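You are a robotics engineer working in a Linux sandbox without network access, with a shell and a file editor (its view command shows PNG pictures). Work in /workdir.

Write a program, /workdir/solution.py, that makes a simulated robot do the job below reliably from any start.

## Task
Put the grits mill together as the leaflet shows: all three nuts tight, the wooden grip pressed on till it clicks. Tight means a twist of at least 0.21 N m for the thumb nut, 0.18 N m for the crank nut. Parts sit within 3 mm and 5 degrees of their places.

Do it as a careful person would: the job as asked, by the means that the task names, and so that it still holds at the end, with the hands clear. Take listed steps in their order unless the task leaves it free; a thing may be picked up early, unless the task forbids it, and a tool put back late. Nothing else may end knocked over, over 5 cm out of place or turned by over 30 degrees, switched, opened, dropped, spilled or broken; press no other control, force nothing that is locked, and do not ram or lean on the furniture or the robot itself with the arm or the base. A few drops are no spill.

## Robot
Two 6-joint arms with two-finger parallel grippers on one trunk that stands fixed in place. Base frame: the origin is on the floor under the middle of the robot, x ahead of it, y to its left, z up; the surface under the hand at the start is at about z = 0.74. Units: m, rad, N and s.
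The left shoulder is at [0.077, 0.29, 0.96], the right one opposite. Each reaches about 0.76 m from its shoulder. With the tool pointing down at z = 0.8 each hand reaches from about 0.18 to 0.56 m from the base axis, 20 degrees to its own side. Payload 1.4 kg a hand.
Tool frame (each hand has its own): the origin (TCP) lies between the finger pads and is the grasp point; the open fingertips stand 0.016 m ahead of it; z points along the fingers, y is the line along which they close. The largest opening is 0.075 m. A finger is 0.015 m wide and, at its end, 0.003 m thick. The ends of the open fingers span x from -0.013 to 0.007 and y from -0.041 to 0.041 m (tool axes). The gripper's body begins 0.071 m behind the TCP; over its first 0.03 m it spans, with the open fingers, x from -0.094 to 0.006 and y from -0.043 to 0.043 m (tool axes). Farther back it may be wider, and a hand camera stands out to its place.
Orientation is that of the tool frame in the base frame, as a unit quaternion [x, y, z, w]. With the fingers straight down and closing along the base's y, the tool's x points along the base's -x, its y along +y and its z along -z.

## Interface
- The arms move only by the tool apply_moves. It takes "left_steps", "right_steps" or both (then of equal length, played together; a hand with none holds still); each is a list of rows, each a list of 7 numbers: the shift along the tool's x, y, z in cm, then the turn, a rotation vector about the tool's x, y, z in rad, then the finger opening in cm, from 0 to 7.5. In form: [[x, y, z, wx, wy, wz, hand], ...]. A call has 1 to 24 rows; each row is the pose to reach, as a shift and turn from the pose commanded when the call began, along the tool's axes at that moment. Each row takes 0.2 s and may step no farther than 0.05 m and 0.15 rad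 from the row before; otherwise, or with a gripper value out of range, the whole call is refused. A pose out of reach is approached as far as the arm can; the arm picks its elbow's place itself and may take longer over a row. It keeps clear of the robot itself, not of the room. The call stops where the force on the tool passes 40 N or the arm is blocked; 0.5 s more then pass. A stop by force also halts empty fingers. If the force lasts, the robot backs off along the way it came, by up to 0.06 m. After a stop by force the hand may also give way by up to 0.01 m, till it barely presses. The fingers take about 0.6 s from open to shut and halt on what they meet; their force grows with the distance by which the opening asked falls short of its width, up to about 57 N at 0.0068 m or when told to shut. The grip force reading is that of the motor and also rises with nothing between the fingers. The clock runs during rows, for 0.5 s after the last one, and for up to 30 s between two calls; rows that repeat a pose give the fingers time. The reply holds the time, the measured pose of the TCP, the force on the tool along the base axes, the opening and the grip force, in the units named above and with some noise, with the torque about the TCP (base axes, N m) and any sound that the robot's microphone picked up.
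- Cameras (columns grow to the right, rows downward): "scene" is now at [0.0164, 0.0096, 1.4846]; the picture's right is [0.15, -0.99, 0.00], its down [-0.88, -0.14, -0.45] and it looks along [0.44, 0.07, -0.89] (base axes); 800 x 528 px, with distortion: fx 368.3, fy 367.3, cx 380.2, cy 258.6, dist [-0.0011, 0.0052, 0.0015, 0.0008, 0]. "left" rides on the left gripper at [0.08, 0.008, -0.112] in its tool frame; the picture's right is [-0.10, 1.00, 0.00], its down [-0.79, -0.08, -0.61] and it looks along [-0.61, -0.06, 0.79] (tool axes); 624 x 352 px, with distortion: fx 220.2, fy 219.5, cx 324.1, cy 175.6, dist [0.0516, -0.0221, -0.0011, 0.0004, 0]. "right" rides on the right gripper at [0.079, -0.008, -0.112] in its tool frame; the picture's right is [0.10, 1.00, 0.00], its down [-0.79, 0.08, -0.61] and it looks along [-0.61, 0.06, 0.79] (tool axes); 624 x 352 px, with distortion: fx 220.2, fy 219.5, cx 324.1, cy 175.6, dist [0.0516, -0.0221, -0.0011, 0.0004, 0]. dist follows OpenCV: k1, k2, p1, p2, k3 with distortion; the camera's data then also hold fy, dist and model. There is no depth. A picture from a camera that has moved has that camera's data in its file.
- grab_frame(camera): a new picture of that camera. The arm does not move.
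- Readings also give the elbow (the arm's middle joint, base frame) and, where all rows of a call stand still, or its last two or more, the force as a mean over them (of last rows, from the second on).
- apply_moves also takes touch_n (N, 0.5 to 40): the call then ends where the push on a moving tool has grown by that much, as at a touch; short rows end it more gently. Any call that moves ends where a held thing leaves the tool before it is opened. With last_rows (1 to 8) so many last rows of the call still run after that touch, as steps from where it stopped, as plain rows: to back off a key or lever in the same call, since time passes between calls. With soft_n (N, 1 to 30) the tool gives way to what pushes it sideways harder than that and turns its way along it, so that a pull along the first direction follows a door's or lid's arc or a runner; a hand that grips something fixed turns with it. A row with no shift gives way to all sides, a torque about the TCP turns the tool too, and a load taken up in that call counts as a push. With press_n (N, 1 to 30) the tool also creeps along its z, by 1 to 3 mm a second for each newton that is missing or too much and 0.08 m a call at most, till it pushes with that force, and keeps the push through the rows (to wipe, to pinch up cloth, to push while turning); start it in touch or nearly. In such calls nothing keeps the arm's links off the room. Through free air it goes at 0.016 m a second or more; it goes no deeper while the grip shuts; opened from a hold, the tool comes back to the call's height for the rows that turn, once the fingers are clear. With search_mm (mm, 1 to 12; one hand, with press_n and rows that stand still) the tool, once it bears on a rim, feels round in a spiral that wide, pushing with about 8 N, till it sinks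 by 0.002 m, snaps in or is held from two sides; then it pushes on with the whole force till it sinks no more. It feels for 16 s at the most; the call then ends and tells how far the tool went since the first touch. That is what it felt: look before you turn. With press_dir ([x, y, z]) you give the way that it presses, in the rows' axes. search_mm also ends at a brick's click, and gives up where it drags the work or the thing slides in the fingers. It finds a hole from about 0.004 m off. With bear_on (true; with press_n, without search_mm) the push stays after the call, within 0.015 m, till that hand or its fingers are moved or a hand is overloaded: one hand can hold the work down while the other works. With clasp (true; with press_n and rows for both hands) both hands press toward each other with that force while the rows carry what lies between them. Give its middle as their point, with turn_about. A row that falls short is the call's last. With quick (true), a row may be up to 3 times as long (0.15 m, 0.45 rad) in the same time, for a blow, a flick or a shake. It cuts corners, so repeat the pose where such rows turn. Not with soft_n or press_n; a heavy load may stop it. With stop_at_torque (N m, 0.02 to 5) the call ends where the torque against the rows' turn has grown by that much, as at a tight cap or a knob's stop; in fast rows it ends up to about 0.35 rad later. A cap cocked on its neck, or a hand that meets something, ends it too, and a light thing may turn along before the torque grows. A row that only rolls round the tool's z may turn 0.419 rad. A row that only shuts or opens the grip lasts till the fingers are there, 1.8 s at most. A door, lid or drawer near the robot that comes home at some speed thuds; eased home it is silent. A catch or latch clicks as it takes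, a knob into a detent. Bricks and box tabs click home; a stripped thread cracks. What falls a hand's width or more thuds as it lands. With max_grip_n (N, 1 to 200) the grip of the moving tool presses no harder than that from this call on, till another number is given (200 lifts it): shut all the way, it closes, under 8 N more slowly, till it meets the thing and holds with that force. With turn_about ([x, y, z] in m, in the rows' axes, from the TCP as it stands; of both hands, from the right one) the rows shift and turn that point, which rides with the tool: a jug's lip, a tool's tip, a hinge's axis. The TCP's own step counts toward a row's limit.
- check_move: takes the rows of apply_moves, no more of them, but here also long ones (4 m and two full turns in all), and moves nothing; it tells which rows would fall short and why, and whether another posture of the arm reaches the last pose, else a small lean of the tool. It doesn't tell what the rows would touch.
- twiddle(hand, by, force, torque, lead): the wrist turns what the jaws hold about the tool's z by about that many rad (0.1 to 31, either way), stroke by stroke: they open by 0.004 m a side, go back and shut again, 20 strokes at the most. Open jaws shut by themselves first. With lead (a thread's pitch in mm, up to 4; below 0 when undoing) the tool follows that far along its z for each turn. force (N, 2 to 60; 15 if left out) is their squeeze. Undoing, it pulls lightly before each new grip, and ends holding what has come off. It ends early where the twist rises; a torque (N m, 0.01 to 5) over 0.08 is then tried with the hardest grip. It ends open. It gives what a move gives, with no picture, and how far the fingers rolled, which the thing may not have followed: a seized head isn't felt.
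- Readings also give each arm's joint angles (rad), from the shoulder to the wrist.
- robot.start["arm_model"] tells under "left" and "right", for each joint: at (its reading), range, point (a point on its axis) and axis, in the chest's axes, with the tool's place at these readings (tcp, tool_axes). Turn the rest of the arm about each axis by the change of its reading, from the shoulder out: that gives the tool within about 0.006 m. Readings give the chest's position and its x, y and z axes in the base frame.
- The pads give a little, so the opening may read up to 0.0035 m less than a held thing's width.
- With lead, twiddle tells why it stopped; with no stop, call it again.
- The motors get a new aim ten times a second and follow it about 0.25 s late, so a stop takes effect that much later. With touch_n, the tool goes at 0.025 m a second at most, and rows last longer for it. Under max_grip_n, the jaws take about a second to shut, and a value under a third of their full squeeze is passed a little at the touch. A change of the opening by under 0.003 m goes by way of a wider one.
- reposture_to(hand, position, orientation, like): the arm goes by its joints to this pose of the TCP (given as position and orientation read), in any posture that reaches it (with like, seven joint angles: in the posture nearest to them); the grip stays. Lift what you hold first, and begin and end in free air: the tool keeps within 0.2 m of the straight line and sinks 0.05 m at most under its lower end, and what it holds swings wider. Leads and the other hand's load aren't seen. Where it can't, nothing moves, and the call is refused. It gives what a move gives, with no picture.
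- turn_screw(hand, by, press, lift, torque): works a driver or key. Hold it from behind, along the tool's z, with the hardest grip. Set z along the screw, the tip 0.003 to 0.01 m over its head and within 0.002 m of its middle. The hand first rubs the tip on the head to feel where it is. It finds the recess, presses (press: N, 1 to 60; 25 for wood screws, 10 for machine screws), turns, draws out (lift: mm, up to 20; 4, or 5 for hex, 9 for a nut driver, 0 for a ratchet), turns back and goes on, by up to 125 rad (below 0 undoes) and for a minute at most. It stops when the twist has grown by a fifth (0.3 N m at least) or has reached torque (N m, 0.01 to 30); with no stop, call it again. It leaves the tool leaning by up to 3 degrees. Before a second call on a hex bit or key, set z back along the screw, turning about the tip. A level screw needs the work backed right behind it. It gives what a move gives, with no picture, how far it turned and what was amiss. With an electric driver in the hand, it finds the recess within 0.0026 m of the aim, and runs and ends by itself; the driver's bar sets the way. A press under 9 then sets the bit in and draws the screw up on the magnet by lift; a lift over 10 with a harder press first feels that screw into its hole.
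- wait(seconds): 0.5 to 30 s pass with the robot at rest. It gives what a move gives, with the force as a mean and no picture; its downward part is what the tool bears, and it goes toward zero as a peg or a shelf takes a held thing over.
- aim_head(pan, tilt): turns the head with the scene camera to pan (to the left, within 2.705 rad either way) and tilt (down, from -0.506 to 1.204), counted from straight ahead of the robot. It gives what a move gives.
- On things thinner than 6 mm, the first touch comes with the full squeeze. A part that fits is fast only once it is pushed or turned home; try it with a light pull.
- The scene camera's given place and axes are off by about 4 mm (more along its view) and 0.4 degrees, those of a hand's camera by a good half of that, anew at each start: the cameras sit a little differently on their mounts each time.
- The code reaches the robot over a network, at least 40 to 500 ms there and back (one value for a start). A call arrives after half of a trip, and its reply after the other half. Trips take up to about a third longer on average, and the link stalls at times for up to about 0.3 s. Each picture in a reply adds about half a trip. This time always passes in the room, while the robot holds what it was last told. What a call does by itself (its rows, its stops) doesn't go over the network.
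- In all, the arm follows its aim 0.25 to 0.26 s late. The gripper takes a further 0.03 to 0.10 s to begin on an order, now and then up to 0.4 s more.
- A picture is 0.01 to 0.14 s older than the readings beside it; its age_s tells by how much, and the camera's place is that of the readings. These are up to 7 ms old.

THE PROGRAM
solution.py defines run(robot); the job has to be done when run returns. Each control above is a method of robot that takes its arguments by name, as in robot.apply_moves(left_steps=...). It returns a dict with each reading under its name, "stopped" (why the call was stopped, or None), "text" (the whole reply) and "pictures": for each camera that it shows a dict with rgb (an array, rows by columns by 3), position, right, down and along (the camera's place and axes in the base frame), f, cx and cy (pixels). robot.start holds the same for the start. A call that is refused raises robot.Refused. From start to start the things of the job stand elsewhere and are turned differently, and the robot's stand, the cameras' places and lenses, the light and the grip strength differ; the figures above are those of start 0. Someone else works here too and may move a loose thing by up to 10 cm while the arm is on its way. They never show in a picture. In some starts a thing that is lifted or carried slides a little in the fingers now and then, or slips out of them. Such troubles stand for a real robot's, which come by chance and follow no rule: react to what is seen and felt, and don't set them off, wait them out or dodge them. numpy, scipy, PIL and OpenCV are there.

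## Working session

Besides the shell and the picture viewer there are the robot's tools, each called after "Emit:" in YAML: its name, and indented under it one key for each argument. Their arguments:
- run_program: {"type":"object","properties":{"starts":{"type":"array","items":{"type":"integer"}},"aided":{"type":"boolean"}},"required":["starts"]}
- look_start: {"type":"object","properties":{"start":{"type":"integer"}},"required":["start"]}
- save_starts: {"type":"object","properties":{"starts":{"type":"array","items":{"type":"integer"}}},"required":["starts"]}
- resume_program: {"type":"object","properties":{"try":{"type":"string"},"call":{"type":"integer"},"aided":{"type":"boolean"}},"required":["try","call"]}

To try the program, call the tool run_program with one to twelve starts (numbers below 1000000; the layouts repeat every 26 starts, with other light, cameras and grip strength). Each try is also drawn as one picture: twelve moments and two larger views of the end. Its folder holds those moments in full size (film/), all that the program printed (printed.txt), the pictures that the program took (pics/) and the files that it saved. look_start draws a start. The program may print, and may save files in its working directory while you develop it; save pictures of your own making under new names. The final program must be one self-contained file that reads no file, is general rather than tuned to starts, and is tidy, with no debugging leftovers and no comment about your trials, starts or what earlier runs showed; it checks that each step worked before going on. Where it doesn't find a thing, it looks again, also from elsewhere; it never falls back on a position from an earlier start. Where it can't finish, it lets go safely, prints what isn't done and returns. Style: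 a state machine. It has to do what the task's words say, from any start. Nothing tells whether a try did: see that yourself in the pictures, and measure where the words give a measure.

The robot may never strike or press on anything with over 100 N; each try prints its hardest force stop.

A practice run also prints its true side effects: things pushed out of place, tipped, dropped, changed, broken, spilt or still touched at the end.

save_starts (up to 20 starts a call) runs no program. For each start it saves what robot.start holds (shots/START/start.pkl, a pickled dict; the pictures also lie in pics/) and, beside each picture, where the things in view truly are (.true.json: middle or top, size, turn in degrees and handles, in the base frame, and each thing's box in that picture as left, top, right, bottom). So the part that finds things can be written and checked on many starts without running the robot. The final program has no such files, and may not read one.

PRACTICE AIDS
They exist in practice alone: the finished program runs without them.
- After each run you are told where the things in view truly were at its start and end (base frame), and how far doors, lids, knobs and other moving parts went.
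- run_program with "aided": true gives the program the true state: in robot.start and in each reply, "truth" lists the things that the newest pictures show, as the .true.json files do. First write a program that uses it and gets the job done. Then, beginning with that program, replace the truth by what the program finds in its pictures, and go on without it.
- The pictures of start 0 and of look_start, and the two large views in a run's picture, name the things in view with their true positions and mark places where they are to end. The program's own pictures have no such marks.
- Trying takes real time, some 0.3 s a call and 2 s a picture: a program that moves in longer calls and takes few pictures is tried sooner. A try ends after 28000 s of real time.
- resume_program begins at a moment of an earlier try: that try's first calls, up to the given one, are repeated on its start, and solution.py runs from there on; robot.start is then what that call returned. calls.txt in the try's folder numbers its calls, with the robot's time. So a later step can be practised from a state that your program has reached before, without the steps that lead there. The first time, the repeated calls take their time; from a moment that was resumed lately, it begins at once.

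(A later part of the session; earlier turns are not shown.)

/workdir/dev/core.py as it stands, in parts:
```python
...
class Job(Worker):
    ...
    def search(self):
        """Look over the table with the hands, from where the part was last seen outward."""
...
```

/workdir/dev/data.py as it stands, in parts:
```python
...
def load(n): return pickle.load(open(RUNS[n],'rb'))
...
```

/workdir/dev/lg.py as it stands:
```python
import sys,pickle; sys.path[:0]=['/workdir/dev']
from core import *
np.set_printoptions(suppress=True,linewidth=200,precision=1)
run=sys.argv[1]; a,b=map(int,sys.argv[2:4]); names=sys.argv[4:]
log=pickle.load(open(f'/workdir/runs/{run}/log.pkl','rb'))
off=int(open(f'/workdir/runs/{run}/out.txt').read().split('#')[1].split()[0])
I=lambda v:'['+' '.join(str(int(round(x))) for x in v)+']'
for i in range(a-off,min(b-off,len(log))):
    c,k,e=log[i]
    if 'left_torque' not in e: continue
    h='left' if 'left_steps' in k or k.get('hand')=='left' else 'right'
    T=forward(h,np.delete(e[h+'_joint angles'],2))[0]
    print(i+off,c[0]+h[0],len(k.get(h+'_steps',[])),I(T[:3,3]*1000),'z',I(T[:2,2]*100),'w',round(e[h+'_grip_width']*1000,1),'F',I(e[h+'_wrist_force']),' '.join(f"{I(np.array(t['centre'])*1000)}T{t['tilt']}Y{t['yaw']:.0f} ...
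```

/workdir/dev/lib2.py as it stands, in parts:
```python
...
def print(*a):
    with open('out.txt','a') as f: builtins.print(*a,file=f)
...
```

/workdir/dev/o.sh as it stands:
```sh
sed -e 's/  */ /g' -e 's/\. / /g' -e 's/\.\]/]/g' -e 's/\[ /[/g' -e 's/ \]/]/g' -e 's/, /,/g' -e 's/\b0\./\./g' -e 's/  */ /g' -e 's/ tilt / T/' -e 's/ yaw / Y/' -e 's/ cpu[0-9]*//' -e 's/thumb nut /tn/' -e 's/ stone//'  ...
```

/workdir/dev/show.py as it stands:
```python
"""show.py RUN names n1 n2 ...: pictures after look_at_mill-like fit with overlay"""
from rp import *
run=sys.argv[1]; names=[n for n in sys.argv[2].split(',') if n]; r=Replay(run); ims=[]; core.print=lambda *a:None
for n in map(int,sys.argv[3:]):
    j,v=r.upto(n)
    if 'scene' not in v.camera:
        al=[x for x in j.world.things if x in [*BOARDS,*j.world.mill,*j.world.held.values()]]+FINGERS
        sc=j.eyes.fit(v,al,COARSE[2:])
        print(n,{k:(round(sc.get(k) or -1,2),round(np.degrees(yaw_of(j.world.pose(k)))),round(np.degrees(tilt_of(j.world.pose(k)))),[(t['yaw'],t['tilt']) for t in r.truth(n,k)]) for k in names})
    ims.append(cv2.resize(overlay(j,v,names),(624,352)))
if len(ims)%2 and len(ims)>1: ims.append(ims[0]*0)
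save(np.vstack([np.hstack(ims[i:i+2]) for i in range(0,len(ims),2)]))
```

```bash
cd /workdir/dev; ./o.sh 019_start32 150 | awk '/PICK case/{c=1} /FIND tn2/{c=0} c' | grep -v "^ mill" | awk '/^ (land|passed|look)/{n++; if(n>9) next} /^#/{n=0} 1' | head -130
```

```text
#191 t390 PICK case
 plan right .36 True [40.1 7.4 78]
 look 193 r bae67 cae60 bee43 e[5 3 0] T1/0 Y85/85
 hold case 52.2 59.7 [.3 -0 -.4 -1.9 -1.5 1.4] e[3 3 0] T1/0 Y85/85
#197 t407 INSERT case
 look 199 r bae72 cae55 est[2.2 .9 178.3] true[2.2 .5 177] T0/0 Y-129/50
 lower .081 est[-1.3 1.2 83.1] true[0 0 82] T1/0 Y-130/50
 look 206 r cae61 bae34 est[-.1 .2 82.7] true[0 0 83] T0/0 Y-129/50
>>> case: the base is not where it was
#206 t424 RECOVER case
#207 t428 INSERT case
 look 209 r bae70 cae56 est[2 -.6 176.2] true[2.2 .5 175] T0/0 Y-130/50
 lower .081 est[-1.2 .1 80.8] true[-1.4 .1 80] T0/0 Y-130/50
 look 216 r bae43 cae61 est[-.8 .1 80.1] true[-1.4 .1 80] T0/0 Y-129/50
 land .076 [0 0] est[.2 .5 70.8] true[1.3 -1.5 70] T1/0 Y-130/50
 passed True est[.2 .5 70.8] true[1.3 -1.5 70] T1/0 Y-130/50
 lower .059 est[.6 .4 63.1] true[.6 -.8 62] T0/0 Y-130/50
 look 222 r bae51 cae61 est[1 -.9 61.6] true[.6 -.8 62] T0/0 Y-130/50
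 land .054 [0 0] est[-1.7 1 50.2] true[-1.4 .1 49] T1/1 Y-129/50
 passed True est[-1.7 1 50.2] true[-1.4 .1 49] T1/1 Y-129/50
 lower .038 est[-.2 .1 41] true[0 0 40] T0/0 Y-130/50
#225 t458 LET_GO case
 released est[-0 0 41] true[0 0 40] T0/0 Y-130/50
#228 t462 CHECK case
 look 229 r bae55 cae65 est[.5 -.2 40.2] true[0 0 40] T0/0 Y-129/50
#229 t462 CHOOSE case
#232 t471 FIND tn1
 look 235 r bae68 bo222 rue29 bee30 e[5 2 0] T0/0 Y-0/176
 rec 235 r tn1 True e[5 2 1] T4/0 Y-0/176
#235 t477 PICK tn1
 plan left .48 True [45 13.4 82.8]
 look 240 l th176 e[5 2 1] T3/0 Y-0/176
 hold tn1 26.700000000000003 60.1 [-2.3 .4 -.7 -.1 -4.8 3.1] e[0 3 -0] T3/2 Y-0/176
#244 t502 INSERT tn1
 look 247 l bae64 th182 est[76.2 -1.1 122] true[75.8 -1.7 121.5] T0/0 Y-40/-134
 lower .102 est[77.4 .5 102.1] true[78.6 -1.9 101.5] T0/0 Y-40/-134
 look 250 l bae63 th180 est[78.9 -.5 101.8] true[78.6 -1.9 100.5] T0/0 Y-40/-134
 land .097 [0 0] est[77.6 -.6 97.3] true[77.9 -2.6 96.5] T0/0 Y-40/-134
 look 255 l bae67 th175 est[79.9 -6.6 98] true[79.5 -7.7 97.5] T2/3 Y-40/-134
 passed False est[79.9 -6.6 98] true[79.5 -7.7 97.5] T2/3 Y-40/-134
 look 257 l bae64 th182 est[77.9 -.2 99.4] true[78 -1.1 98.5] T0/0 Y-40/-134
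 land .097 [1.5 0] est[79.5 -.4 97.3] true[79.9 -3.4 97.5] T1/0 Y-40/-134
 look 262 l bae68 th179 est[80.4 -7.5 98.1] true[80.2 -8.4 97.5] T2/2 Y-40/-134
 passed False est[80.4 -7.5 98.1] true[80.2 -8.4 97.5] T2/2 Y-40/-134
>>> tn1: it does not go on
#360 t687 RECOVER tn1
#361 t689 INSERT tn1
 look 363 l bae64 th180 est[78.1 3.5 96.6] true[78.2 .3 95.5] T1/0 Y-41/-139
 lower .102 est[78.6 5.4 95.9] true[78.2 .3 95.5] T2/0 Y-41/-139
 look 367 l bae63 th183 est[78.1 3.4 96.6] true[78.2 .3 95.5] T1/0 Y-41/-139
 land .097 [0 0] est[76.7 4.9 95.2] true[78.2 .3 95.5] T1/0 Y-41/-139
 look 373 l bae65 th180 est[78.1 3 96.5] true[78.2 .3 95.5] T0/0 Y-42/-140
 passed False est[78.1 3 96.5] true[78.2 .3 95.5] T0/0 Y-42/-140
 look 375 l bae66 th181 est[78.1 2.9 96.5] true[78.2 .3 95.5] T0/0 Y-41/-140
 land .097 [1.5 0] est[77.9 4.3 95.9] true[78.2 .3 95.5] T1/0 Y-42/-140
 look 381 l bae67 th181 est[78.2 2.8 96.5] true[78.2 .3 95.5] T0/0 Y-43/-141
 passed False est[78.2 2.8 96.5] true[78.2 .3 95.5] T0/0 Y-43/-141
>>> tn1: it does not go on
#482 t879 RECOVER tn1
#483 t882 SET_DOWN tn1
 look 486 l th138 e[4 5 3] T3/11 Y-90/172
 released e[1 6 3] T3/0 Y-90/173
#492 t902 FIND tn1
 look 497 r bae25 e[1 6 3] T3/0 Y-90/173
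 rec 497 r tn1 True e[4 3 0] T0/0 Y0/173
#497 t918 PICK tn1
 plan left .48 True [45 13.4 82.8]
 look 502 l th177 e[4 3 1] T0/0 Y-0/173
 hold tn1 26.9 59.6 [3.6 -.1 .4 3.4 1.7 -3.2] e[2 10 -0] T0/0 Y-0/169
#507 t943 INSERT tn1
 look 510 l th181 bae24 cae19 rue26 pan23 spe21 bee18 est[79.8 -3.7 120.8] true[64.3 50.1 119.5] T1/0 Y-40/-141
>>> tn1: the base is not where it was
#510 t952 RECOVER tn1
#511 t954 INSERT tn1
 look 513 l th182 bae28 cae30 rue26 pan21 spe18 bee16 est[68.4 4.3 119.6] true[61.8 53.8 118.5] T0/1 Y-40/-141
 lower .102 est[78.3 1.2 103] true[81.4 29.2 103.5] T0/0 Y-40/-141
 look 516 l th181 bae30 cae23 rue34 pan27 bee22 spe30 est[79.6 .7 103.4] true[81.4 29.2 103.5] T0/0 Y-40/-141
 land .097 [0 0] est[78.5 -1 97.8] true[79.9 -4.3 97.5] T1/1 Y-40/-141
 look 523 l bae56 th181 est[82.6 -5.2 97.8] true[82.1 -6.6 97.5] T2/3 Y-40/-141
 passed False est[82.6 -5.2 97.8] true[82.1 -6.6 97.5] T2/3 Y-40/-141
 look 525 l bae55 th181 est[79 .3 100.2] true[79.2 -1.6 99.5] T0/0 Y-40/-141
 land .097 [1.5 0] est[79.8 -.4 96.7] true[80.4 -3.4 97.5] T0/1 Y-40/-141
 look 531 l bae58 th180 est[82.6 -5 97.7] true[82.1 -6.6 97.5] T2/3 Y-40/-141
 passed False est[82.6 -5 97.7] true[82.1 -6.6 97.5] T2/3 Y-40/-141
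 turn 547 -1.05 False Mz .03 F [-3.3 .4 2.1] w .0269 est[79 3.7 95.4] true[78.8 -.2 95.5] T1/0 Y-100/159 
#547 t1014 LET_GO tn1
 released est[78 -0 95.4] true[78.8 -.2 95.5] T0/0 Y-100/159
#550 t1019 CHECK tn1
 look 551 l bae62 th175 est[78.2 .4 95.2] true[78.8 -.2 95.5] T1/0 Y-100/159
#551 t1019 SCREW tn1
 stroke left .0 -2.64
 look 554 l bae69 bee37 th180 est[78.8 .7 95.5] true[78.8 -.2 95.5] T0/0 Y-100/159
 hold tn1 27.3 59.7 [-.1 .9 .7 -3.4 1 .8] est[78.8 .7 95.5] true[78.8 -.2 95.5] T0/0 Y-100/159
 turn 559 -2.64 False Mz .09 F [-2.1 1 1.6] w .0273 est[78.8 .7 95.5] true[78.8 -.2 94.5] T0/0 Y-100/8 
 turn 564 -2.64 False Mz .04 F [-1.1 .8 3.1] w .0268 est[78.8 .7 95.5] true[78.8 -.2 94.5] T0/0 Y-100/-143 
 turn 569 -2.64 False Mz .05 F [-3.1 .4 1.5] w .0267 est[78.8 .7 95.5] true[78.8 -.2 93.5] T0/0 Y-100/67 
 turn 574 -2.64 False Mz .01 F [-4.9 1.6 .5] w .0268 est[78.8 .7 95.5] true[78.8 -.2 93.5] T0/0 Y-100/-84 
 turn 579 -2.64 False Mz .02 F [-5.4 1.7 .5] w .0266 est[78.8 .7 95.5] true[78.8 -.2 92.5] T0/0 Y-100/125 
 turn 584 -2.64 False Mz .06 F [-4.2 1.6 1.4] w .0267 est[78.8 .7 95.5] true[78.8 -.2 92.5] T0/0 Y-100/-26 
 turn 589 -2.64 False Mz .05 F [-3.8 2 1] w .0266 est[78.8 .7 95.5] true[78.8 -.2 91.5] T0/0 Y-100/-177 
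 ! 593 stopped in row 4 (left hand): the torque grew by the amount asked; the commanded pose is now the measured one
 turn 593 -2.64 True Mz -.05 F [.7 -1.9 -.6] w .0267 est[78.8 .7 95.5] true[78.8 -.2 91.5] T0/0 Y-100/172 
 turn 598 -.6 False Mz .06 F [1.9 -.3 -.5] w .0265 est[78.8 .7 95.5] true[78.8 -.2 91.5] T0/0 Y-100/141 
 turn 603 -2.64 False Mz .07 F [-4.6 1.3 2.3] w .0269 est[78.8 .7 95.5] true[78.8 -.2 90.5] T0/0 Y-100/-9 
 turn 608 -2.64 False Mz .05 F [-3.4 .5 1.5] w .0265 est[78.8 .7 95.5] true[78.8 -.2 90.5] T0/0 Y-100/-160 
 turn 613 -2.64 False Mz .05 F [-4.7 1.5 .8] w .0269 est[78.8 .7 95.5] true[78.8 -.2 89.5] T0/0 Y-100/49 
 turn 618 -2.64 False Mz .04 F [-5.5 .7 .8] w .0269 est[78.8 .7 95.5] true[78.8 -.2 89.5] T0/0 Y-100/-102 
 turn 623 -2.64 False Mz .03 F [-4.3 1.6 1.2] w .0268 est[78.8 .7 95.5] true[78.8 -.2 88.5] T0/0 Y-100/108 
 turn 628 -2.64 False Mz .08 F [-3.8 2.1 .2] w .0267 est[78.8 .7 95.5] true[78.8 -.2 88.5] T0/0 Y-100/-43 
 ! 632 stopped in row 5 (left hand): the torque grew by the amount asked; the commanded pose is now the measured one
 turn 632 -2.64 True Mz -.05 F [1.3 -1.4 .6] w .0267 est[78.8 .7 95.5] true[78.8 -.2 88.5] T0/0 Y-100/-60 
 turn 637 -.6 False Mz .08 F [3.8 -1.9 2.4] w .0267 est[78.8 .7 95.5] true[78.8 -.2 88.5] T0/0 Y-100/-91 
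 ! 641 stopped in row 12 (left hand): the torque grew by the amount asked; the commanded pose is now the measured one
 turn 641 -2.64 True Mz -.32 F [-.3 -.5 -.2] w .0266 est[78.8 .7 95.5] true[78.8 -.2 87.5] T0/0 Y-100/-167 
 turn 646 -.6 False Mz .74 F [1.3 -1.7 -.5] w .0264 est[78.8 .7 95.5] true[78.8 -.2 87.5] T0/0 Y-100/-178 
 released est[78 0 88] true[78.8 -.2 87.5] T0/0 Y-100/-178
#649 t1243 CHECK tn1
 look 650 l bae66 th175 rue22 bee16 est[78.2 .5 89] true[78.8 -.2 87.5] T1/0 Y-100/-178
#650 t1243 CHOOSE tn1
```

```bash
cd /workdir/dev; cat > stat.py <<'E'
import re,glob,sys,collections
S=collections.defaultdict(list)
for p in sorted(glob.glob('/workdir/runs/'+sys.argv[1]+'*/out.txt')):
    t=open(p).read(); dis=None
    for blk in re.split(r'\n(?=#)',t):
        m=re.search(r'plan (\w)\w+ ([\d.]+)',blk)
        if m: dis=m[1]+str(round(float(m[2])*100))
        h=re.match(r'#\d+ t\d+ cpu\d+ INSERT (.*)',blk)
        if h:
            g=collections.Counter(re.findall(r'land ([\d.]{4,5})',blk)); S[h[1].rstrip(' 12')].append(f"{dis}:"+'+'.join(str(v) for v in g.values())+('!' if '>>>' in blk else '')+(f"({p.split('start')[1][:-8]})" if max(g.values(),default=0)>(2 if h[1] not in('crank','bed stone','runner stone') else 7) or '>>>' in blk else ''))
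for k,v in S.items(): print(k,' '.join(v))
E
python stat.py 019; ./o.sh 019_start68 150 | awk '/FIND crank nut/{c=1} c' | grep -v "^ mill" | awk '/^ (land|passed|look)/{n++; if(n>13) next} /^#/{n=0} 1' | head -100
```

```text
pan l0:1 l0:1 l0:1 l0:1 l0:1 l0:1 l36:1 l0:1 l36:1 l0:1 l0:!(68) l0:1 l0:1
bed stone l0:6 l0:3 l0:7 l12:1 l0:6 l0:6 l0:2 l0:7 l12:6 l0:1 l12:3 l0:1
spindle l12:1+1 l0:1+1 l0:1+1 l0:1+1 l0:1+1 l12:1+1 l0:1+1 l24:1+1 l12:1+1 l12:1+1 l12:1+1 l0:1+1
runner stone r12:1+1 l12:1+4 l12:1+1 r36:1+1 l12:1+4 l12:1+2 l12:1+1 l36:1+3 r36:1+2 l36:1+1 r12:1+9(68) l12:1+6
case r0:1+8(27) r36:!(32) r36:1+1 r24:1+4(37) r36:1+1 r24:!(56) r24:1+1 r24:1+5(57) r72:1+4(60) r36:1+1 r24:1+1 r48:1+4(67) r24:1+5(68) r24:1+1
thumb nut r0:1 r0:1 l48:15!(32) l48:15!(32) l48:!(32) l48:4(32) r12:5(32) r24:1 l0:1 r12:1 r12:2 l0:1 r0:4(56) l24:1 r0:4(57) r24:1 r12:1 r24:2 r12:1 r12:1 l84:1 r24:1 l24:2 r12:1 r12:1 l24:1 l12:1
hopper r0:1 l12:1 l0:1 r12:1 l0:1 r12:1 r24:1 l12:1 r48:1 r36:1 r0:1 r60:1
crank r36:1+1 r24:1+4 l0:1+1 r12:1+1 r12:1+5 r12:1+6 r36:1+2 r12:1+6 r0:1+1 l36:1+1 r24:1+4 l0:1+3
crank nut r0:1 r24:1 r12:5(54) r24:1 r12:1 r36:1 r24:1 r0:2 l36:1 l84:15!(68) l0:2
grip r24:1 r84:1 r0:1 r84:1 r0:1 r0:1 r12:1 r84:1
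#662 t1342 FIND crank nut
 look 665 r e[-0 -7 0] T0/180 Y-0/7
 rec 665 r crank nut True e[-2 -4 0] T178/180 Y-0/7
#665 t1348 PICK crank nut
 plan right 2.47 False [34 17.8 76.5]
 look 667 r crt73 e[-1 -5 0] T179/180 Y-0/7
 hold crank nut 24.299999999999997 54.1 [2 -.7 .2 1.9 3.3 1.1] e[-0 -5 0] T179/179 Y-0/8
#671 t1388 SET_DOWN crank nut
 ! 673 heard: thud
 ! 673 stopped in row 12 (right hand): the held thing left the tool; the commanded pose is now the measured one
>>> crank nut: the right arm stopped: stopped in row 12 (right hand): the held thing left the tool; the commanded pose is now the measured one
#673 t1398 RECOVER crank nut
 released e[-11 105 15] T83/180 Y87/96
#676 t1402 CHOOSE crank nut
 rec 679 s crank nut True e[3 -2 -0] T0/180 Y0/96
#679 t1410 FIND crank nut
 look 683 l bae51 spe26 crk35 e[3 -2 -0] T0/180 Y0/96
 rec 683 l crank nut True e[1 -3 0] T180/180 Y-0/96
#683 t1418 PICK crank nut
 plan left 1.28 False [34.6 17.6 76.5]
 look 685 l bae53 crt68 bee27 e[1 -3 -0] T180/180 Y-0/96
 hold crank nut 25.0 54.1 [1.8 1.4 .2 1 -.1 3.4] e[1 -3 -0] T180/180 Y-0/96
#690 t1462 SET_DOWN crank nut
 look 693 l crt79 e[2 -3 -0] T100/102 Y95/1
 released e[-1 2 1] T101/87 Y89/0
#699 t1478 FIND crank nut
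 look 701 l bae63 bee29 e[-1 2 1] T101/87 Y89/0
 rec 701 l crank nut True e[2 -3 -1] T90/87 Y179/0
#701 t1482 PICK crank nut
 plan left .84 True [39 -7.2 89.6]
 look 703 l crt86 e[2 -3 -0] T90/87 Y179/0
 hold crank nut 24.7 53.7 [-1.1 1 .7 -1 -5.3 -1.7] e[3 -2 -0] T90/89 Y179/0
#707 t1495 INSERT crank nut
 look 710 l crt86 est[-.4 -3.5 186.6] true[-.4 -2.8 185] T2/1 Y-21/-104
 lower .168 est[-0 -2 170.1] true[-1.6 -1.2 170] T0/2 Y-21/-104
 look 713 l crt86 est[-1.5 -1.9 170.3] true[-1.6 -1.2 169] T0/2 Y-21/-104
 land .163 [0 0] est[-3.1 -1.1 162.2] true[-1.6 -1.2 162] T1/1 Y-22/-105
 look 719 l crt80 est[-1.2 -2.5 163.5] true[-1.6 -1.2 162] T1/0 Y-22/-105
 passed False est[-1.2 -2.5 163.5] true[-1.6 -1.2 162] T1/0 Y-22/-105
 look 721 l crt77 est[-.8 -2.4 163.5] true[-.8 -.6 162] T1/0 Y-22/-104
 land .163 [1.5 0] est[-3 -1.3 160.9] true[-1.6 -1.2 162] T1/1 Y-23/-105
 look 727 l crt80 est[-1.4 -2.6 163.5] true[-1.6 -1.2 162] T1/0 Y-23/-105
 passed False est[-1.4 -2.6 163.5] true[-1.6 -1.2 162] T1/0 Y-23/-105
 look 729 l crt77 est[-.9 -2.4 163.5] true[-.8 -.6 162] T1/0 Y-22/-105
 land .163 [.8 1.3] est[-2.6 -1.4 161.8] true[-2.2 -.4 162] T2/1 Y-24/-106
 look 735 l crt81 est[-2.3 -2.8 163.6] true[-2.2 -.4 162] T1/1 Y-23/-106
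 passed False est[-2.3 -2.8 163.6] true[-2.2 -.4 162] T1/1 Y-23/-106
>>> crank nut: it does not go on
#830 t1678 RECOVER crank nut
#831 t1681 SET_DOWN crank nut
 ! 832 stopped in row 10 (left hand): the held thing left the tool; the commanded pose is now the measured one
>>> crank nut: the left arm stopped: stopped in row 10 (left hand): the held thing left the tool; the commanded pose is now the measured one
#832 t1684 RECOVER crank nut
 released e[29 87 -144] T30/2 Y-15/-114
#835 t1688 CHOOSE crank nut
 rec 838 s crank nut True e[-103 -580 -157] T90/2 Y106/-114
#838 t1694 FIND crank nut
 look 841 r e[-103 -580 -157] T90/2 Y106/-114
 rec 841 r crank nut True e[-101 -660 -162] T0/2 Y-0/-114
#841 t1701 FIND crank nut
 look 843 r e[-101 -660 -162] T0/2 Y-0/-114
 rec 843 r crank nut True e[-97 -663 -162] T0/2 Y-0/-114
#843 t1704 PICK crank nut
>>> crank nut: no grasp brings the crank nut on
```

```bash
cd /workdir/dev; python lg.py 019_start68 829 833 'mill spindle' 'crank nut' 2>&1 | cut -c1-260; for r in 27 57; do ./o.sh 019_start$r 150 | awk '/INSERT case/{c=1} /LET_GO case/{c=0} c' | grep -E "land .054|passed|mill" | tail -n +5 | head -12; done; ./o.sh 019_start54 150 | awk '/INSERT crank nut/{c=1} /LET_GO crank nut/{c=0} c' | grep -E "land|passed" ;  for r in 56 57; do ./o.sh 019_start$r 150 | awk '/INSERT tn/{c=1} /LET_GO tn/{c=0} c' | grep -E "land|passed" ; done
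```

```text
829 al 7 [380 -64 923] z [74 -49] w 24.7 F [-2 2 2] [388 -66 832]T2Y-133 [387 -63 910]T2Y-113 
831 al 5 [379 -64 927] z [72 -48] w 24.7 F [7 -7 -12] [387 -66 832]T2Y-134 [385 -63 911]T2Y-113 
832 al 21 [407 23 907] z [61 -44] w 0.0 F [0 0 0] [386 -68 832]T2Y-133 [385 -69 910]T2Y-114 STOP
 land .054 [0 0] est[.8 -.2 52.2] true[-.2 -2.2 55] T1/2 Y159/-20
 passed False est[-1.1 .8 53] true[-.6 -1.3 54] T1/3 Y158/-21
 mill est[-1.6 -2.3 61.8] true[-1.2 -2.6 62] T2/2 Y159/-21
 land .054 [1.5 0] est[.9 0 54.1] true[-.2 -2.2 55] T1/2 Y159/-20
 passed False est[.9 -0 51.5] true[.4 -.9 51] T2/3 Y158/-21
 mill est[-2.1 -2.2 59.6] true[-2.4 -2 59] T2/2 Y159/-21
 land .054 [.8 1.3] est[1.2 1.7 53.3] true[.4 -.9 55] T1/2 Y159/-20
 passed False est[.2 .6 52.3] true[0 0 52] T1/3 Y158/-21
 mill est[-1.8 -2.1 60.5] true[-1.5 -1.7 60] T2/2 Y159/-21
 land .054 [-.7 1.3] est[-2.1 .6 54.3] true[-1.9 -.7 55] T0/0 Y159/-21
 passed False est[-1.4 -0 52.3] true[-.9 -.4 52] T2/1 Y158/-21
 mill est[-2 -2.8 61.3] true[-2.1 -2.9 61] T0/0 Y159/-21
 land .054 [0 0] est[0 1.8 53.8] true[2 1 55] T0/1 Y-1/179
 passed False est[1.3 3.4 53.5] true[1.9 3 55] T2/1 Y-1/179
 mill est[.4 .6 61.2] true[-0 1 61] T1/2 Y-1/179
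 land .054 [1.5 0] est[.4 .8 54.8] true[2 0 55] T2/2 Y-1/179
 passed False est[2.3 2.6 54.8] true[3 2.1 55] T1/2 Y-1/178
 mill est[2.7 .8 58.2] true[3 1.1 58] T1/2 Y-2/179
 land .054 [.8 1.3] est[-0 2.4 53.7] true[2 1 55] T2/1 Y-1/179
 passed False est[1 3.4 53.2] true[3 2.1 55] T1/2 Y-1/179
 mill est[2.9 1.8 59.2] true[3 2.1 59] T1/1 Y-2/179
 land .054 [-.7 1.3] est[-.3 2.6 54.5] true[2 2 55] T1/1 Y-1/179
 passed False est[1.9 2.9 54] true[3 2.1 55] T0/1 Y-2/178
 mill est[3.1 1.7 58.1] true[3 2.1 58] T0/1 Y-2/179
 land .163 [0 0] est[.1 .6 160.4] true[-.4 2.2 162] T1/1 Y76/-142
 passed False est[-1.2 2.4 161.8] true[-1 3.5 162] T2/2 Y76/-142
 land .163 [1.5 0] est[-1.5 .6 160] true[-1.6 1.5 163] T2/1 Y77/-142
 passed False est[-1.8 1 162.2] true[-1.6 1.5 163] T2/1 Y77/-142
 land .163 [.8 1.3] est[.9 .3 161.1] true[.3 1 163] T1/2 Y77/-142
 passed False est[.3 -1.1 162.8] true[0 0 163] T1/2 Y77/-142
 land .163 [-.7 1.3] est[.7 -.6 161.2] true[.3 1 163] T0/3 Y77/-142
 passed False est[.4 -1.4 163] true[-.3 -1 163] T2/3 Y76/-142
 land .163 [-1.5 0] est[-1.5 1.2 161.2] true[-2.9 .9 162] T1/1 Y76/-142
 passed True est[-2.7 .9 162] true[-2.6 1.8 162] T1/1 Y76/-143
 land .097 [0 0] est[77.2 .7 95.1] true[77.2 1 95.5] T1/0 Y-27/173
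 passed True est[78 .2 95.9] true[77.2 1 95.5] T1/0 Y-27/173
 land .097 [0 0] est[-77.7 2.3 96.4] true[-78.1 .1 95.5] T1/0 Y108/-36
 passed False est[-77.8 1.5 96.2] true[-78.1 .1 95.5] T0/0 Y108/-37
 land .097 [1.5 0] est[-76.8 .6 97] true[-76.2 -2 97.5] T1/1 Y108/-36
 passed False est[-75.2 -.8 98] true[-76.2 -2 97.5] T1/1 Y108/-36
 land .097 [.8 1.3] est[-77.9 .8 98.2] true[-77.2 -2 96.5] T1/0 Y108/-36
 passed False est[-76 -1.2 98] true[-76.2 -2 96.5] T1/2 Y108/-37
 land .097 [-.7 1.3] est[-77.8 1.3 96.6] true[-78.1 .1 95.5] T0/0 Y108/-37
 passed True est[-77.8 1 96.4] true[-78.1 .1 95.5] T1/0 Y107/-38
 land .097 [0 0] est[76.3 .5 95.4] true[78 .4 95.5] T1/0 Y-47/32
 passed True est[77.6 .4 96.2] true[78 .4 95.5] T0/0 Y-48/32
 land .097 [0 0] est[-77.6 2.3 97.2] true[-75 .7 97.5] T1/0 Y119/104
 passed False est[-75.5 1.2 97.6] true[-75 .7 97.5] T2/2 Y118/103
 land .097 [1.5 0] est[-77.2 -1.6 97] true[-76 -2.3 97.5] T1/0 Y119/103
 passed False est[-75.7 -2 97.5] true[-75 -2.3 97.5] T2/2 Y119/103
 land .097 [.8 1.3] est[-77.7 2.1 97] true[-75 .7 97.5] T0/1 Y119/103
 passed False est[-75.3 1.8 97.6] true[-75 1.7 97.5] T1/2 Y119/103
 land .097 [-.7 1.3] est[-81 1.6 95.4] true[-78 -.4 95.5] T1/0 Y119/104
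 passed True est[-78.5 .7 95.6] true[-78 -.4 95.5] T0/0 Y118/103
```

```bash
cd /workdir/dev; cat > bm.py <<'E'
"""when did things move without being the current part"""
import pickle,glob,sys,re,numpy as np
for p in sorted(glob.glob('/workdir/runs/'+sys.argv[1]+'*/log.pkl')):
    log=pickle.load(open(p,'rb')); st=[(int(a),b) for a,b in re.findall(r'#(\d+) t\d+ cpu\d+ (.*)',open(p[:-7]+'out.txt').read())]; last=None; out=[]
    for i,(c,k,e) in enumerate(log):
        for t in e.get('truth') or []:
            if t['name']=='grits mill base':
                x=np.array(t['centre'])
                if last is None: last=x
                s=[b for a,b in st if a<i][-1:] or ['']
                if np.linalg.norm(x-last)>.003:
                    if 'DRAW' not in s[0]: out.append(f"{i}:{s[0]}:{np.linalg.norm(x-last)*1000:.0f}")
                    last=x
    print(p[14:26],' '.join(out)[:500])
E
python bm.py 019; for r in 37 56 57 60 61 67 68; do echo == $r; ./o.sh 019_start$r 140 | grep -B5 -A0 -E ">>> (base|pan|case|tn|bed|hop)" | grep -E "^#|hold|push|heard|plan|drag|>>>" | cut -c1-120; done
```

```text
019_start27/ 
019_start32/ 483:RECOVER thumb nut 1:4 484:SET_DOWN thumb nut 1:33
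019_start37/ 
019_start54/ 
019_start56/ 
019_start57/ 
019_start60/ 
019_start61/ 
019_start64/ 
019_start67/ 
019_start68/ 
019_start72/ 
== 37
#47 t118 PICK pan
 plan left .0 True [37.7 5.8 75.4]
 hold pan 1.9 59.8 [-2.7 -.8 -.5 -2.3 -7.5 1.8] e[-5 -9 0] T0/0 Y-0/-66
>>> pan: the fingers do not have it
== 56
 plan right .24 True [37.7 8.6 78]
 hold case 51.9 49.8 [-1 .6 -.2 -4.1 -1 -4.6] e[0 2 0] T0/0 Y103/-77
#289 t674 INSERT case
>>> case: the right arm stopped: stopped in row 7 (right hand): the held thing left the tool; the commanded pose is now 
>>> tn1: the fingers do not have it
== 57
#100 t230 PICK bed
 plan left .0 True [37.2 6.3 77.4]
 hold bed 23.3 54.4 [.6 1.3 1.1 -.1 -.5 -.9] e[5 3 0] T0/0 Y0/-125
>>> bed: the left arm stopped: stopped in row 7 (left hand): the held thing left the tool; the commanded pose is now the
== 60
 push [-13.9 -0 5] [15.6 -.6 -6.7] [9.2 -2.2 1.8] e[76 -5 -1] T0/0 Y111/-67
 push [-15.2 -0 5] [17.9 -1.4 -7.1] [4.9 -1.5 2.1] e[102 -5 0] T0/0 Y111/-67
 push [-16 -0 5] [16.4 1.6 -2.4] [5.5 -2.4 2.8] e[123 -5 0] T0/0 Y111/-67
 push [-16.8 -0 5] [17.3 -.2 -4.5] [4.5 -2.4 3.5] e[146 -4 0] T0/0 Y111/-66
>>> base: the left arm stopped: stopped in row 4 (left hand): the held thing left the tool; the commanded pose is now th
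== 61
 push [-8.7 2.3 5] [17.5 -.3 -8] [17.2 -1 4.4] e[8 -0 -1] T0/0 Y63/-118
 push [-11.2 2.9 5] [16.4 -2.6 -7.5] [18.8 -4 4.5] e[28 -2 -1] T0/0 Y63/-120
 push [-13.9 3.7 5] [19 -.2 -10.7] [13 -4.1 4.8] e[56 -8 -0] T0/0 Y63/-121
 push [-15.9 4.2 5] [18 -2.9 -7.1] [12.1 -2.3 5.6] e[80 -15 -0] T0/0 Y63/-121
>>> base: the right arm stopped: stopped in row 8 (right hand): the arm was blocked; the commanded pose is now the measu
== 67
#462 t939 PICK hopper
 plan right .36 True [40 11.9 82.6]
 hold hopper 2.1 57.5 [-2.2 1.2 -.1 -6.2 -3.1 .7] e[1 -1 -1] T0/3 Y-0/6
>>> hopper: the right arm stopped: stopped in row 7 (right hand): the held thing left the tool; the commanded pose is no
== 68
 plan left .0 True [38.9 -7.2 75.4]
 hold pan 2.1 53.7 [-1.5 1.2 -.9 -5.3 -4.5 2.7] e[-1 -2 0] T0/0 Y-0/18
#74 t186 INSERT pan
>>> pan: the left arm stopped: stopped in row 8 (left hand): the held thing left the tool; the commanded pose is now the
#292 t588 PICK case
 plan right .0 True [38.9 -7.2 77.9]
 hold case 51.9 53.8 [-.9 -.4 -1.2 4.7 -.4 -1.1] e[-1 -4 -0] T0/1 Y57/58
>>> case: the right arm stopped: stopped in row 8 (right hand): the held thing left the tool; the commanded pose is now 
```

```bash
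cd /workdir/dev; ./o.sh 019_start56 140 | grep -B7 -A12 ">>> tn1"; python lg.py 019_start61 50 64 'grits mill base' | cut -c1-150;  python show.py 019_start68 'crank nut' 838 843
```

```text
 turn 426 -2.88 False Mz .07 F [.5 -.6 .6] w .0265 est[78 .2 95.9] true[77.2 1 88.5] T1/0 Y-86/91 
 ! 430 stopped in row 20 (left hand): the torque grew by the amount asked; the commanded pose is now the measured one
 turn 430 -2.88 True Mz -.15 F [.7 1.2 .9] w .0267 est[78 .2 95.9] true[77.2 1 88.5] T1/0 Y-86/-40 
 turn 435 -.6 False Mz .04 F [-.8 -.5 .7] w .0265 est[78 .2 95.9] true[77.2 1 88.5] T1/0 Y-86/-73 
 ! 439 stopped in row 14 (left hand): the torque grew by the amount asked; the commanded pose is now the measured one
 turn 439 -2.88 True Mz -.07 F [-.2 1.8 1.6] w .0268 est[78 .2 95.9] true[77.2 1 88.5] T1/0 Y-86/-153 
 turn 444 -.6 False Mz .09 F [-1.7 -.5 1.3] w .0267 est[78 .2 95.9] true[77.2 1 87.5] T1/0 Y-86/176 
>>> tn1: the fingers do not have it
#447 t1080 RECOVER tn1
 released est[78 .2 95.9] true[77.2 1 87.5] T1/0 Y-86/167
#449 t1083 CHOOSE tn1
#452 t1092 CHECK tn1
 look 456 l bae54 th182 cae39 bee33 est[78.3 .5 88.5] true[77.2 1 87.5] T1/0 Y-86/167
#456 t1101 SCREW tn1
 stroke left .0 -2.88
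 look 458 l bae45 th173 rue30 bee21 est[78.3 .6 88.8] true[77.2 1 87.5] T1/0 Y-86/167
 hold tn1 26.700000000000003 50.2 [1.7 -.4 -.7 6.4 .1 .2] est[78.3 .6 88.8] true[77.2 1 87.5] T1/0 Y-86/167
 ! 462 stopped in row 4 (left hand): the torque grew by the amount asked; the commanded pose is now the measured one
 turn 462 -2.88 True Mz -.23 F [-1.2 -.3 -2.4] w .0267 est[78.3 .6 88.8] true[77.2 1 87.5] T1/0 Y-86/159 
 turn 467 -.6 False Mz .79 F [.8 -2.3 .6] w .0267 est[78.3 .6 88.8] true[77.2 1 87.5] T1/0 Y-86/142 
51 ar 5 [560 12 813] z [32 63] w 46.1 F [-4 -1 0] [574 24 789]T0Y-117 
52 ar 6 [567 25 800] z [32 63] w 46.1 F [-3 -2 0] [574 24 789]T0Y-117 
53 ar 4 [568 24 799] z [32 63] w 46.1 F [-3 -1 0] [574 24 789]T0Y-117 
54 ar 2 [566 24 798] z [32 63] w 25.8 F [-4 -2 2] [574 24 789]T0Y-117 
55 ar 8 [559 29 803] z [36 65] w 25.9 F [18 0 -8] [571 24 789]T0Y-118 
56 ar 9 [537 33 803] z [37 64] w 25.9 F [16 -3 -8] [551 26 789]T0Y-120 
57 ar 9 [507 39 803] z [36 63] w 25.9 F [19 0 -11] [523 32 788]T0Y-121 
58 ar 8 [482 47 803] z [35 64] w 25.9 F [18 -3 -7] [499 39 788]T0Y-121 
59 ar 8 [456 53 803] z [35 63] w 25.9 F [2 2 -4] [467 51 789]T0Y-119 STOP
60 rr 0 [457 51 803] z [35 63] w 25.9 F [0 1 -4] [467 51 789]T0Y-119 
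61 ar 2 [457 52 803] z [35 63] w 25.9 F [2 0 0] [467 51 789]T0Y-119 
62 ar 2 [456 52 803] z [35 63] w 40.7 F [0 -1 0] [467 51 789]T0Y-119 
63 ar 6 [442 26 835] z [35 63] w 40.7 F [2 2 -2] [467 51 789]T0Y-119 
843 {'crank nut': (-1, 0, 0, [(-114.0, 2)])}
```

View /workdir/v/a.png

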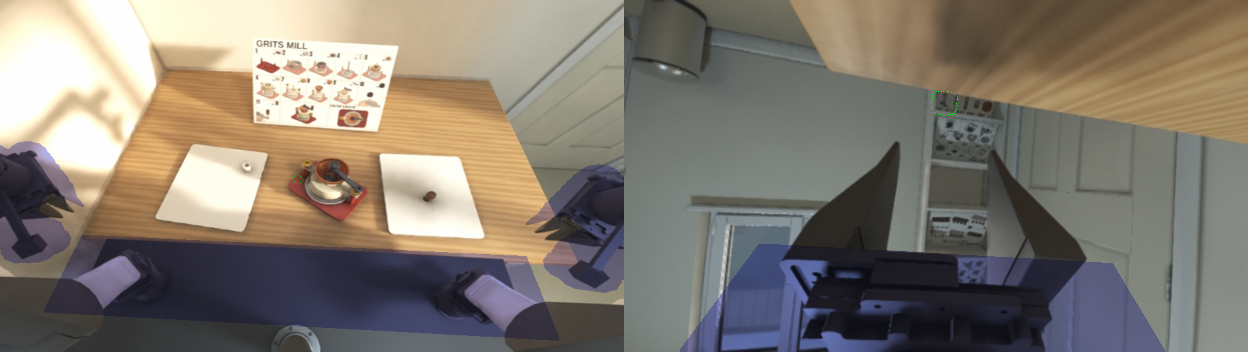

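```bash
cd /workdir/dev; python lg.py 019_start56 443 449 | cut -c1-150; for r in 27 54 64 67 32; do echo == $r; ./o.sh 019_start$r 150 | awk '/SCREW crank nut/{c=1} c' | grep -E "turn|push|heard|^#.*(CHECK|INSP)|look|>>>" | tail -n 20 | grep -vE "^ look.* e\[" | cut -c1-135; done
```

```text
443 al 2 [456 80 850] z [8 7] w 26.7 F [4 -3 0]  
444 al 14 [454 78 847] z [13 2] w 26.7 F [-2 0 1]  
445 al 2 [453 78 847] z [13 2] w 38.7 F [-1 1 0]  
446 al 5 [455 86 848] z [8 9] w 38.8 F [1 1 0]  
447 al 2 [463 96 849] z [10 12] w 0.0 F [4 1 -2]  
448 al 2 [459 98 848] z [9 13] w 14.9 F [2 2 -1]  
== 27
 turn 714 -2.88 False Mz .11 F [-2.3 -1.9 -.4] w .0251 est[.3 .3 162] true[.9 .4 158] T0/0 Y8/60 92.0
 turn 719 -2.88 False Mz .09 F [-1 -2.1 1.3] w .0243 est[.3 .3 162] true[0 0 158] T0/0 Y8/-105 91.0
 turn 724 -2.88 False Mz .09 F [-1.3 -1.6 .5] w .0248 est[.3 .3 162] true[0 0 157] T0/0 Y8/91 89.0
 turn 729 -2.88 False Mz .13 F [-1.6 -.6 .1] w .0248 est[.3 .3 162] true[0 0 157] T0/0 Y8/-74 88.0
 turn 733 -2.88 True Mz .0 F [1.3 .6 -.2] w .0248 est[.3 .3 162] true[.9 .4 156] T0/0 Y8/154 86.0
 turn 738 -.6 False Mz .39 F [.8 .1 1.5] w .0248 est[.3 .3 162] true[3.5 -.8 157] T0/1 Y8/136 82.0
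#745 t1537 CHECK crank nut
 look 746 r bae77 rue41 crt55 crk30 est[.7 -0 159.4] true[1.7 -1.5 156] T0/1 Y8/154
 look 764 r grp76 est[16.1 -84.4 185.8] true[15.7 -82.9 187.5] T3/3 Y52/177
 look 767 r grp75 est[19.1 -85.5 176.6] true[18.3 -84 178.5] T2/4 Y52/177
 ! 772 heard: snap
 push (0,0,-4) [.2 -.6 3.6] [0 .3 -3.4] est[20.7 -85.2 147.9] true[20.3 -86.5 152.5] T1/3 Y52/177
#775 t1595 CHECK grip
 look 776 r grp74 est[19.2 -87 150.5] true[19 -85.9 153.5] T3/2 Y51/177
#776 t1595 INSPECT grip
 look 782 l bae57 grp59 est[19.5 -85.9 152.7] true[19 -85.9 153.5] T2/2 Y51/177
 look 783 l bae57 grp58 est[19.2 -85.8 152.6] true[19 -85.9 153.5] T2/2 Y51/177
>>> The mill is together.
== 54
 turn 707 -2.4 True Mz -.09 F [-.1 -.2 1.4] w .0248 est[-1 -1.5 161.5] true[.2 4.1 156] T0/2 Y17/-101 -130.0
 turn 712 -.6 False Mz .09 F [.4 -3 .4] w .0246 est[-1 -1.5 161.5] true[.2 4.1 156] T0/2 Y17/-134 -130.0
 turn 716 -2.4 True Mz -.08 F [-.7 -1.3 .4] w .0248 est[-1 -1.5 161.5] true[.2 4.1 156] T0/2 Y17/-161 -131.0
 turn 721 -.6 False Mz .36 F [1 -2.4 -1.1] w .0249 est[-1 -1.5 161.5] true[-.7 4.4 156] T0/2 Y17/169 -132.0
#728 t1529 CHECK crank nut
 look 729 l bae56 rue36 crt37 spe39 crk19 est[-2.6 -1.4 157.7] true[-.7 4.4 156] T1/2 Y17/172
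 look 746 r bae69 grp56 crt27 est[-45.2 80.4 185.4] true[-44.7 79.5 184.5] T3/1 Y47/-171
 look 749 r bae67 grp59 crt18 spe14 est[-43.5 77.7 178.4] true[-42.4 76.8 177.5] T1/1 Y47/-171
 ! 755 heard: snap
 push (0,0,-4) [-.8 -.5 6.8] [-2.2 -1.6 .9] est[-44.4 79.7 150.9] true[-43.1 78 151.5] T1/1 Y47/-172
#758 t1590 CHECK grip
 look 759 r bae69 grp65 spe44 est[-41.9 77.2 150.8] true[-43.1 78 152.5] T1/3 Y46/-172
#759 t1590 INSPECT grip
 look 765 l bae78 rue38 grp77 spe45 est[-41.9 78.2 152.6] true[-43.1 78 152.5] T2/3 Y46/-172
 look 766 l bae78 rue38 grp78 est[-42.6 78.1 151.6] true[-43.1 78 152.5] T2/3 Y46/-172
 look 772 r bae52 crk41 rue13 spe15 bee17 est[-42.5 78.2 151.6] true[-43.1 78 152.5] T2/3 Y46/-172
 look 773 r bae53 crk43 rue17 spe13 bee17 est[-41.9 78.2 152.8] true[-43.1 78 152.5] T2/3 Y46/-172
>>> The mill is together.
== 64
 turn 673 -2.16 False Mz .13 F [-2.2 -2.9 -.2] w .0247 est[-2.1 4.1 161.6] true[-2.1 2.9 158] T1/2 Y15/-134 140.0
 turn 677 -2.16 False Mz .14 F [-3.9 -3.3 .4] w .0248 est[-2.1 4.1 161.6] true[-1.1 4 157] T1/2 Y15/104 141.0
 turn 681 -2.16 False Mz .15 F [-2.8 -3.6 .1] w .025 est[-2.1 4.1 161.6] true[-2.1 3.9 157] T1/2 Y15/-18 142.0
 turn 685 -2.16 False Mz .17 F [-2.4 -2.1 .7] w .025 est[-2.1 4.1 161.6] true[-3.1 3.9 156] T1/2 Y15/-141 142.0
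 turn 689 -2.16 True Mz -.1 F [-2.2 .3 2.4] w .0248 est[-2.1 4.1 161.6] true[-4 -.1 156] T1/2 Y15/178 139.0
 turn 694 -.6 False Mz .6 F [2.2 .1 .4] w .0247 est[-2.1 4.1 161.6] true[-5 -1.2 156] T1/2 Y15/155 131.0
#701 t1463 CHECK crank nut
 look 702 r bae61 crt61 rue28 bee16 est[-3.9 3 154.9] true[-5.1 1.8 156] T2/2 Y15/165
 look 718 r bae49 grp75 rue32 bee14 est[-59.3 65.1 187.9] true[-60.3 64.9 188.5] T3/2 Y56/173
 look 721 r bae55 rue37 grp75 est[-59.5 64.7 173.2] true[-60.3 63.9 173.5] T3/4 Y55/172
 ! 725 heard: snap
 push (0,0,-4) [.8 .9 4.9] [.8 1.7 .3] est[-58.6 67.3 150.7] true[-59.4 67 151.5] T3/3 Y55/172
#728 t1518 CHECK grip
 look 729 r bae51 grp80 rue31 bee12 est[-57.4 68.4 150.8] true[-59.4 67 152.5] T3/3 Y54/172
#729 t1518 INSPECT grip
 look 735 l bae65 grp69 est[-57.9 67.7 152.5] true[-59.4 67 152.5] T2/3 Y54/172
 look 736 l bae64 grp70 est[-57.8 67.6 152.3] true[-59.4 67 152.5] T2/3 Y54/172
>>> The mill is together.
== 67
 turn 642 -2.88 False Mz .08 F [-1.7 -.6 .7] w .0252 est[-.6 -.7 162.6] true[0 0 157] T1/0 Y-52/5 -99.0
 turn 647 -2.88 False Mz .15 F [-1.3 -1.5 .5] w .0245 est[-.6 -.7 162.6] true[0 0 157] T1/0 Y-52/-158 -97.0
 turn 651 -2.88 True Mz -.04 F [1 -.3 1.7] w .0246 est[-.6 -.7 162.6] true[-1.1 .9 156] T1/0 Y-52/72 -96.0
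 turn 656 -.6 False Mz .64 F [1.7 -1.1 0] w .0247 est[-.6 -.7 162.6] true[-3.8 -1.5 156] T1/2 Y-52/48 -104.0
#663 t1367 CHECK crank nut
 look 664 l bae72 crt60 est[-1 1.3 157.7] true[-2.2 1.7 156] T1/1 Y-52/59
 look 681 r bae77 grp72 est[6.7 79 192.9] true[7.4 79.5 193.5] T5/3 Y44/-160
 look 684 r bae77 grp70 est[10 85.5 177.9] true[10.6 85.9 179.5] T1/2 Y44/-161
 ! 691 heard: snap
 push (0,0,-4) [-1.7 -2 4] [.5 -.7 -1.4] est[10 85.3 151.6] true[11.6 86.1 152.5] T1/2 Y43/-161
#694 t1427 CHECK grip
 look 695 r bae81 grp68 est[12 85.7 150.1] true[13.5 87.3 152.5] T4/2 Y42/-161
#695 t1427 INSPECT grip
 look 701 l bae85 grp78 est[13 87.1 152.5] true[13.5 87.3 152.5] T3/2 Y42/-161
 look 702 l bae85 rue44 grp78 est[12.7 87.4 152.1] true[13.5 87.3 152.5] T3/2 Y43/-161
 look 708 r bae68 grp61 est[13.3 86.9 153.4] true[13.5 87.3 152.5] T2/2 Y42/-161
 look 709 r bae69 grp64 est[13.3 86.9 153.7] true[13.5 87.3 152.5] T2/2 Y42/-161
>>> The mill is together.
== 32
 look 1039 r cae37 grp74 est[-87 15.7 182.9] true[-88.4 15.8 182.5] T1/2 Y47/-79
 look 1042 r grp74 est[-85.4 18.3 176.5] true[-86.9 18.5 176.5] T1/3 Y47/-79
 ! 1046 heard: snap
 push (0,0,-4) [-1.5 .2 5.4] [-.4 -.5 -.6] est[-87 18.5 150.7] true[-87.3 19.8 150.5] T2/4 Y47/-79
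#1049 t2108 CHECK grip
 look 1050 r grp81 est[-86 20.2 152.2] true[-86.9 20.7 152.5] T2/3 Y47/-79
#1050 t2108 INSPECT grip
 look 1056 l bae63 rue43 grp78 spe37 est[-86.4 20 152.4] true[-86.9 20.7 152.5] T3/3 Y47/-79
 look 1057 l bae66 rue39 grp78 spe35 est[-86.4 20.1 152.5] true[-86.9 20.7 152.5] T3/3 Y46/-79
 look 1063 r bae74 rue36 grp70 th134 est[-86.4 20 152.3] true[-86.9 20.7 152.5] T2/3 Y46/-79
 look 1064 r bae73 rue42 grp70 th126 est[-86.6 20 152.4] true[-86.9 20.7 152.5] T2/3 Y47/-79
 look 1070 l bae65 grp74 spe41 est[-86.5 20 152.5] true[-86.9 20.7 152.5] T2/3 Y46/-79
 look 1071 l bae64 rue42 grp76 est[-86.4 20.1 152.6] true[-86.9 20.7 152.5] T2/3 Y46/-79
 look 1077 r bae60 grp75 rue32 spe33 bee21 est[-86.5 20 152.3] true[-86.9 20.7 152.5] T2/3 Y46/-79
 look 1078 r bae58 grp76 rue26 bee13 spe34 est[-86.7 20.3 151.5] true[-86.9 20.7 152.5] T3/3 Y46/-79
 look 1084 l bae67 grp76 spe25 est[-86.5 19.9 151.9] true[-86.9 20.7 152.5] T2/3 Y46/-79
 look 1085 l bae66 rue41 grp80 spe25 est[-86.9 19 150.7] true[-86.9 20.7 152.5] T3/3 Y47/-79
 look 1091 r bae70 rue44 grp66 est[-86.3 19.8 151.9] true[-86.9 20.7 152.5] T2/3 Y47/-79
 look 1092 r bae70 rue37 grp67 est[-86.2 19.9 152.3] true[-86.9 20.7 152.5] T2/3 Y47/-79
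>>> Not seen in place: crank
```

```bash
cd /workdir/dev; cat > t_t.py <<'E'
import re,glob,sys
for p in sorted(glob.glob('/workdir/runs/'+sys.argv[1]+'*/out.txt')):
    t=open(p).read(); out=[]; tot=None
    for blk in re.split(r'\n(?=#)',t):
        h=re.match(r'#\d+ t\d+ cpu\d+ (INSERT|SCREW) (.*nut.*)',blk)
        if not h: continue
        if h[1]=='INSERT':
            m=re.findall(r'passed True.*yaw \S+/(\S+)',blk); y=float(m[-1]) if m else None; tot=0
        if y is None: continue
        M=[]
        for mz,v in re.findall(r'turn \d+ \S+ \w+ Mz (\S+).*yaw \S+/(\S+)',blk): tot+=(y-float(v)+60)%360-60; y=float(v); M.append(float(mz))
        if h[1]=='SCREW' and M: out.append(f'{h[2][0]}{tot:.0f}/{M[-1]}-{sorted(M)[len(M)//2]}')
    print(p[18:25],*out,end=' | ')
E
python t_t.py 019
```

```text
start27 t2191/0.63-0.05 t2190/0.5-0.05 c1738/0.39-0.07 | start32 t2196/0.74-0.05 t2195/0.79-0.05 c1859/0.48-0.07 | start37 t2197/1.01-0.05 t2197/1.01-0.05 | start54 t2189/0.71-0.05 t2200/0.67-0.05 c1848/0.36-0.05 | start56 t2157/0.09-0.04 t2191/0.79-0.79 t2191/0.79-0.06 c1849/0.51-0.08 | start57 t2191/0.7-0.05 t2195/0.66-0.05 c1960/0.69-0.09 | start60 t2191/0.7-0.06 t2191/0.67-0.06 | start61 t2193/0.54-0.05 t2191/0.77-0.05 | start64 t2191/0.47-0.06 t2194/0.47-0.05 c1946/0.6-0.07 | start67 t2192/0.79-0.06 t2197/0.31-0.05 c1948/0.64-0.08 | start68 t2191/0.45-0.04 t2190/0.51-0.04 | start72 t2196/0.72-0.05 t2197/1.01-0.04 c1712/0.53-0.09 | 
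```

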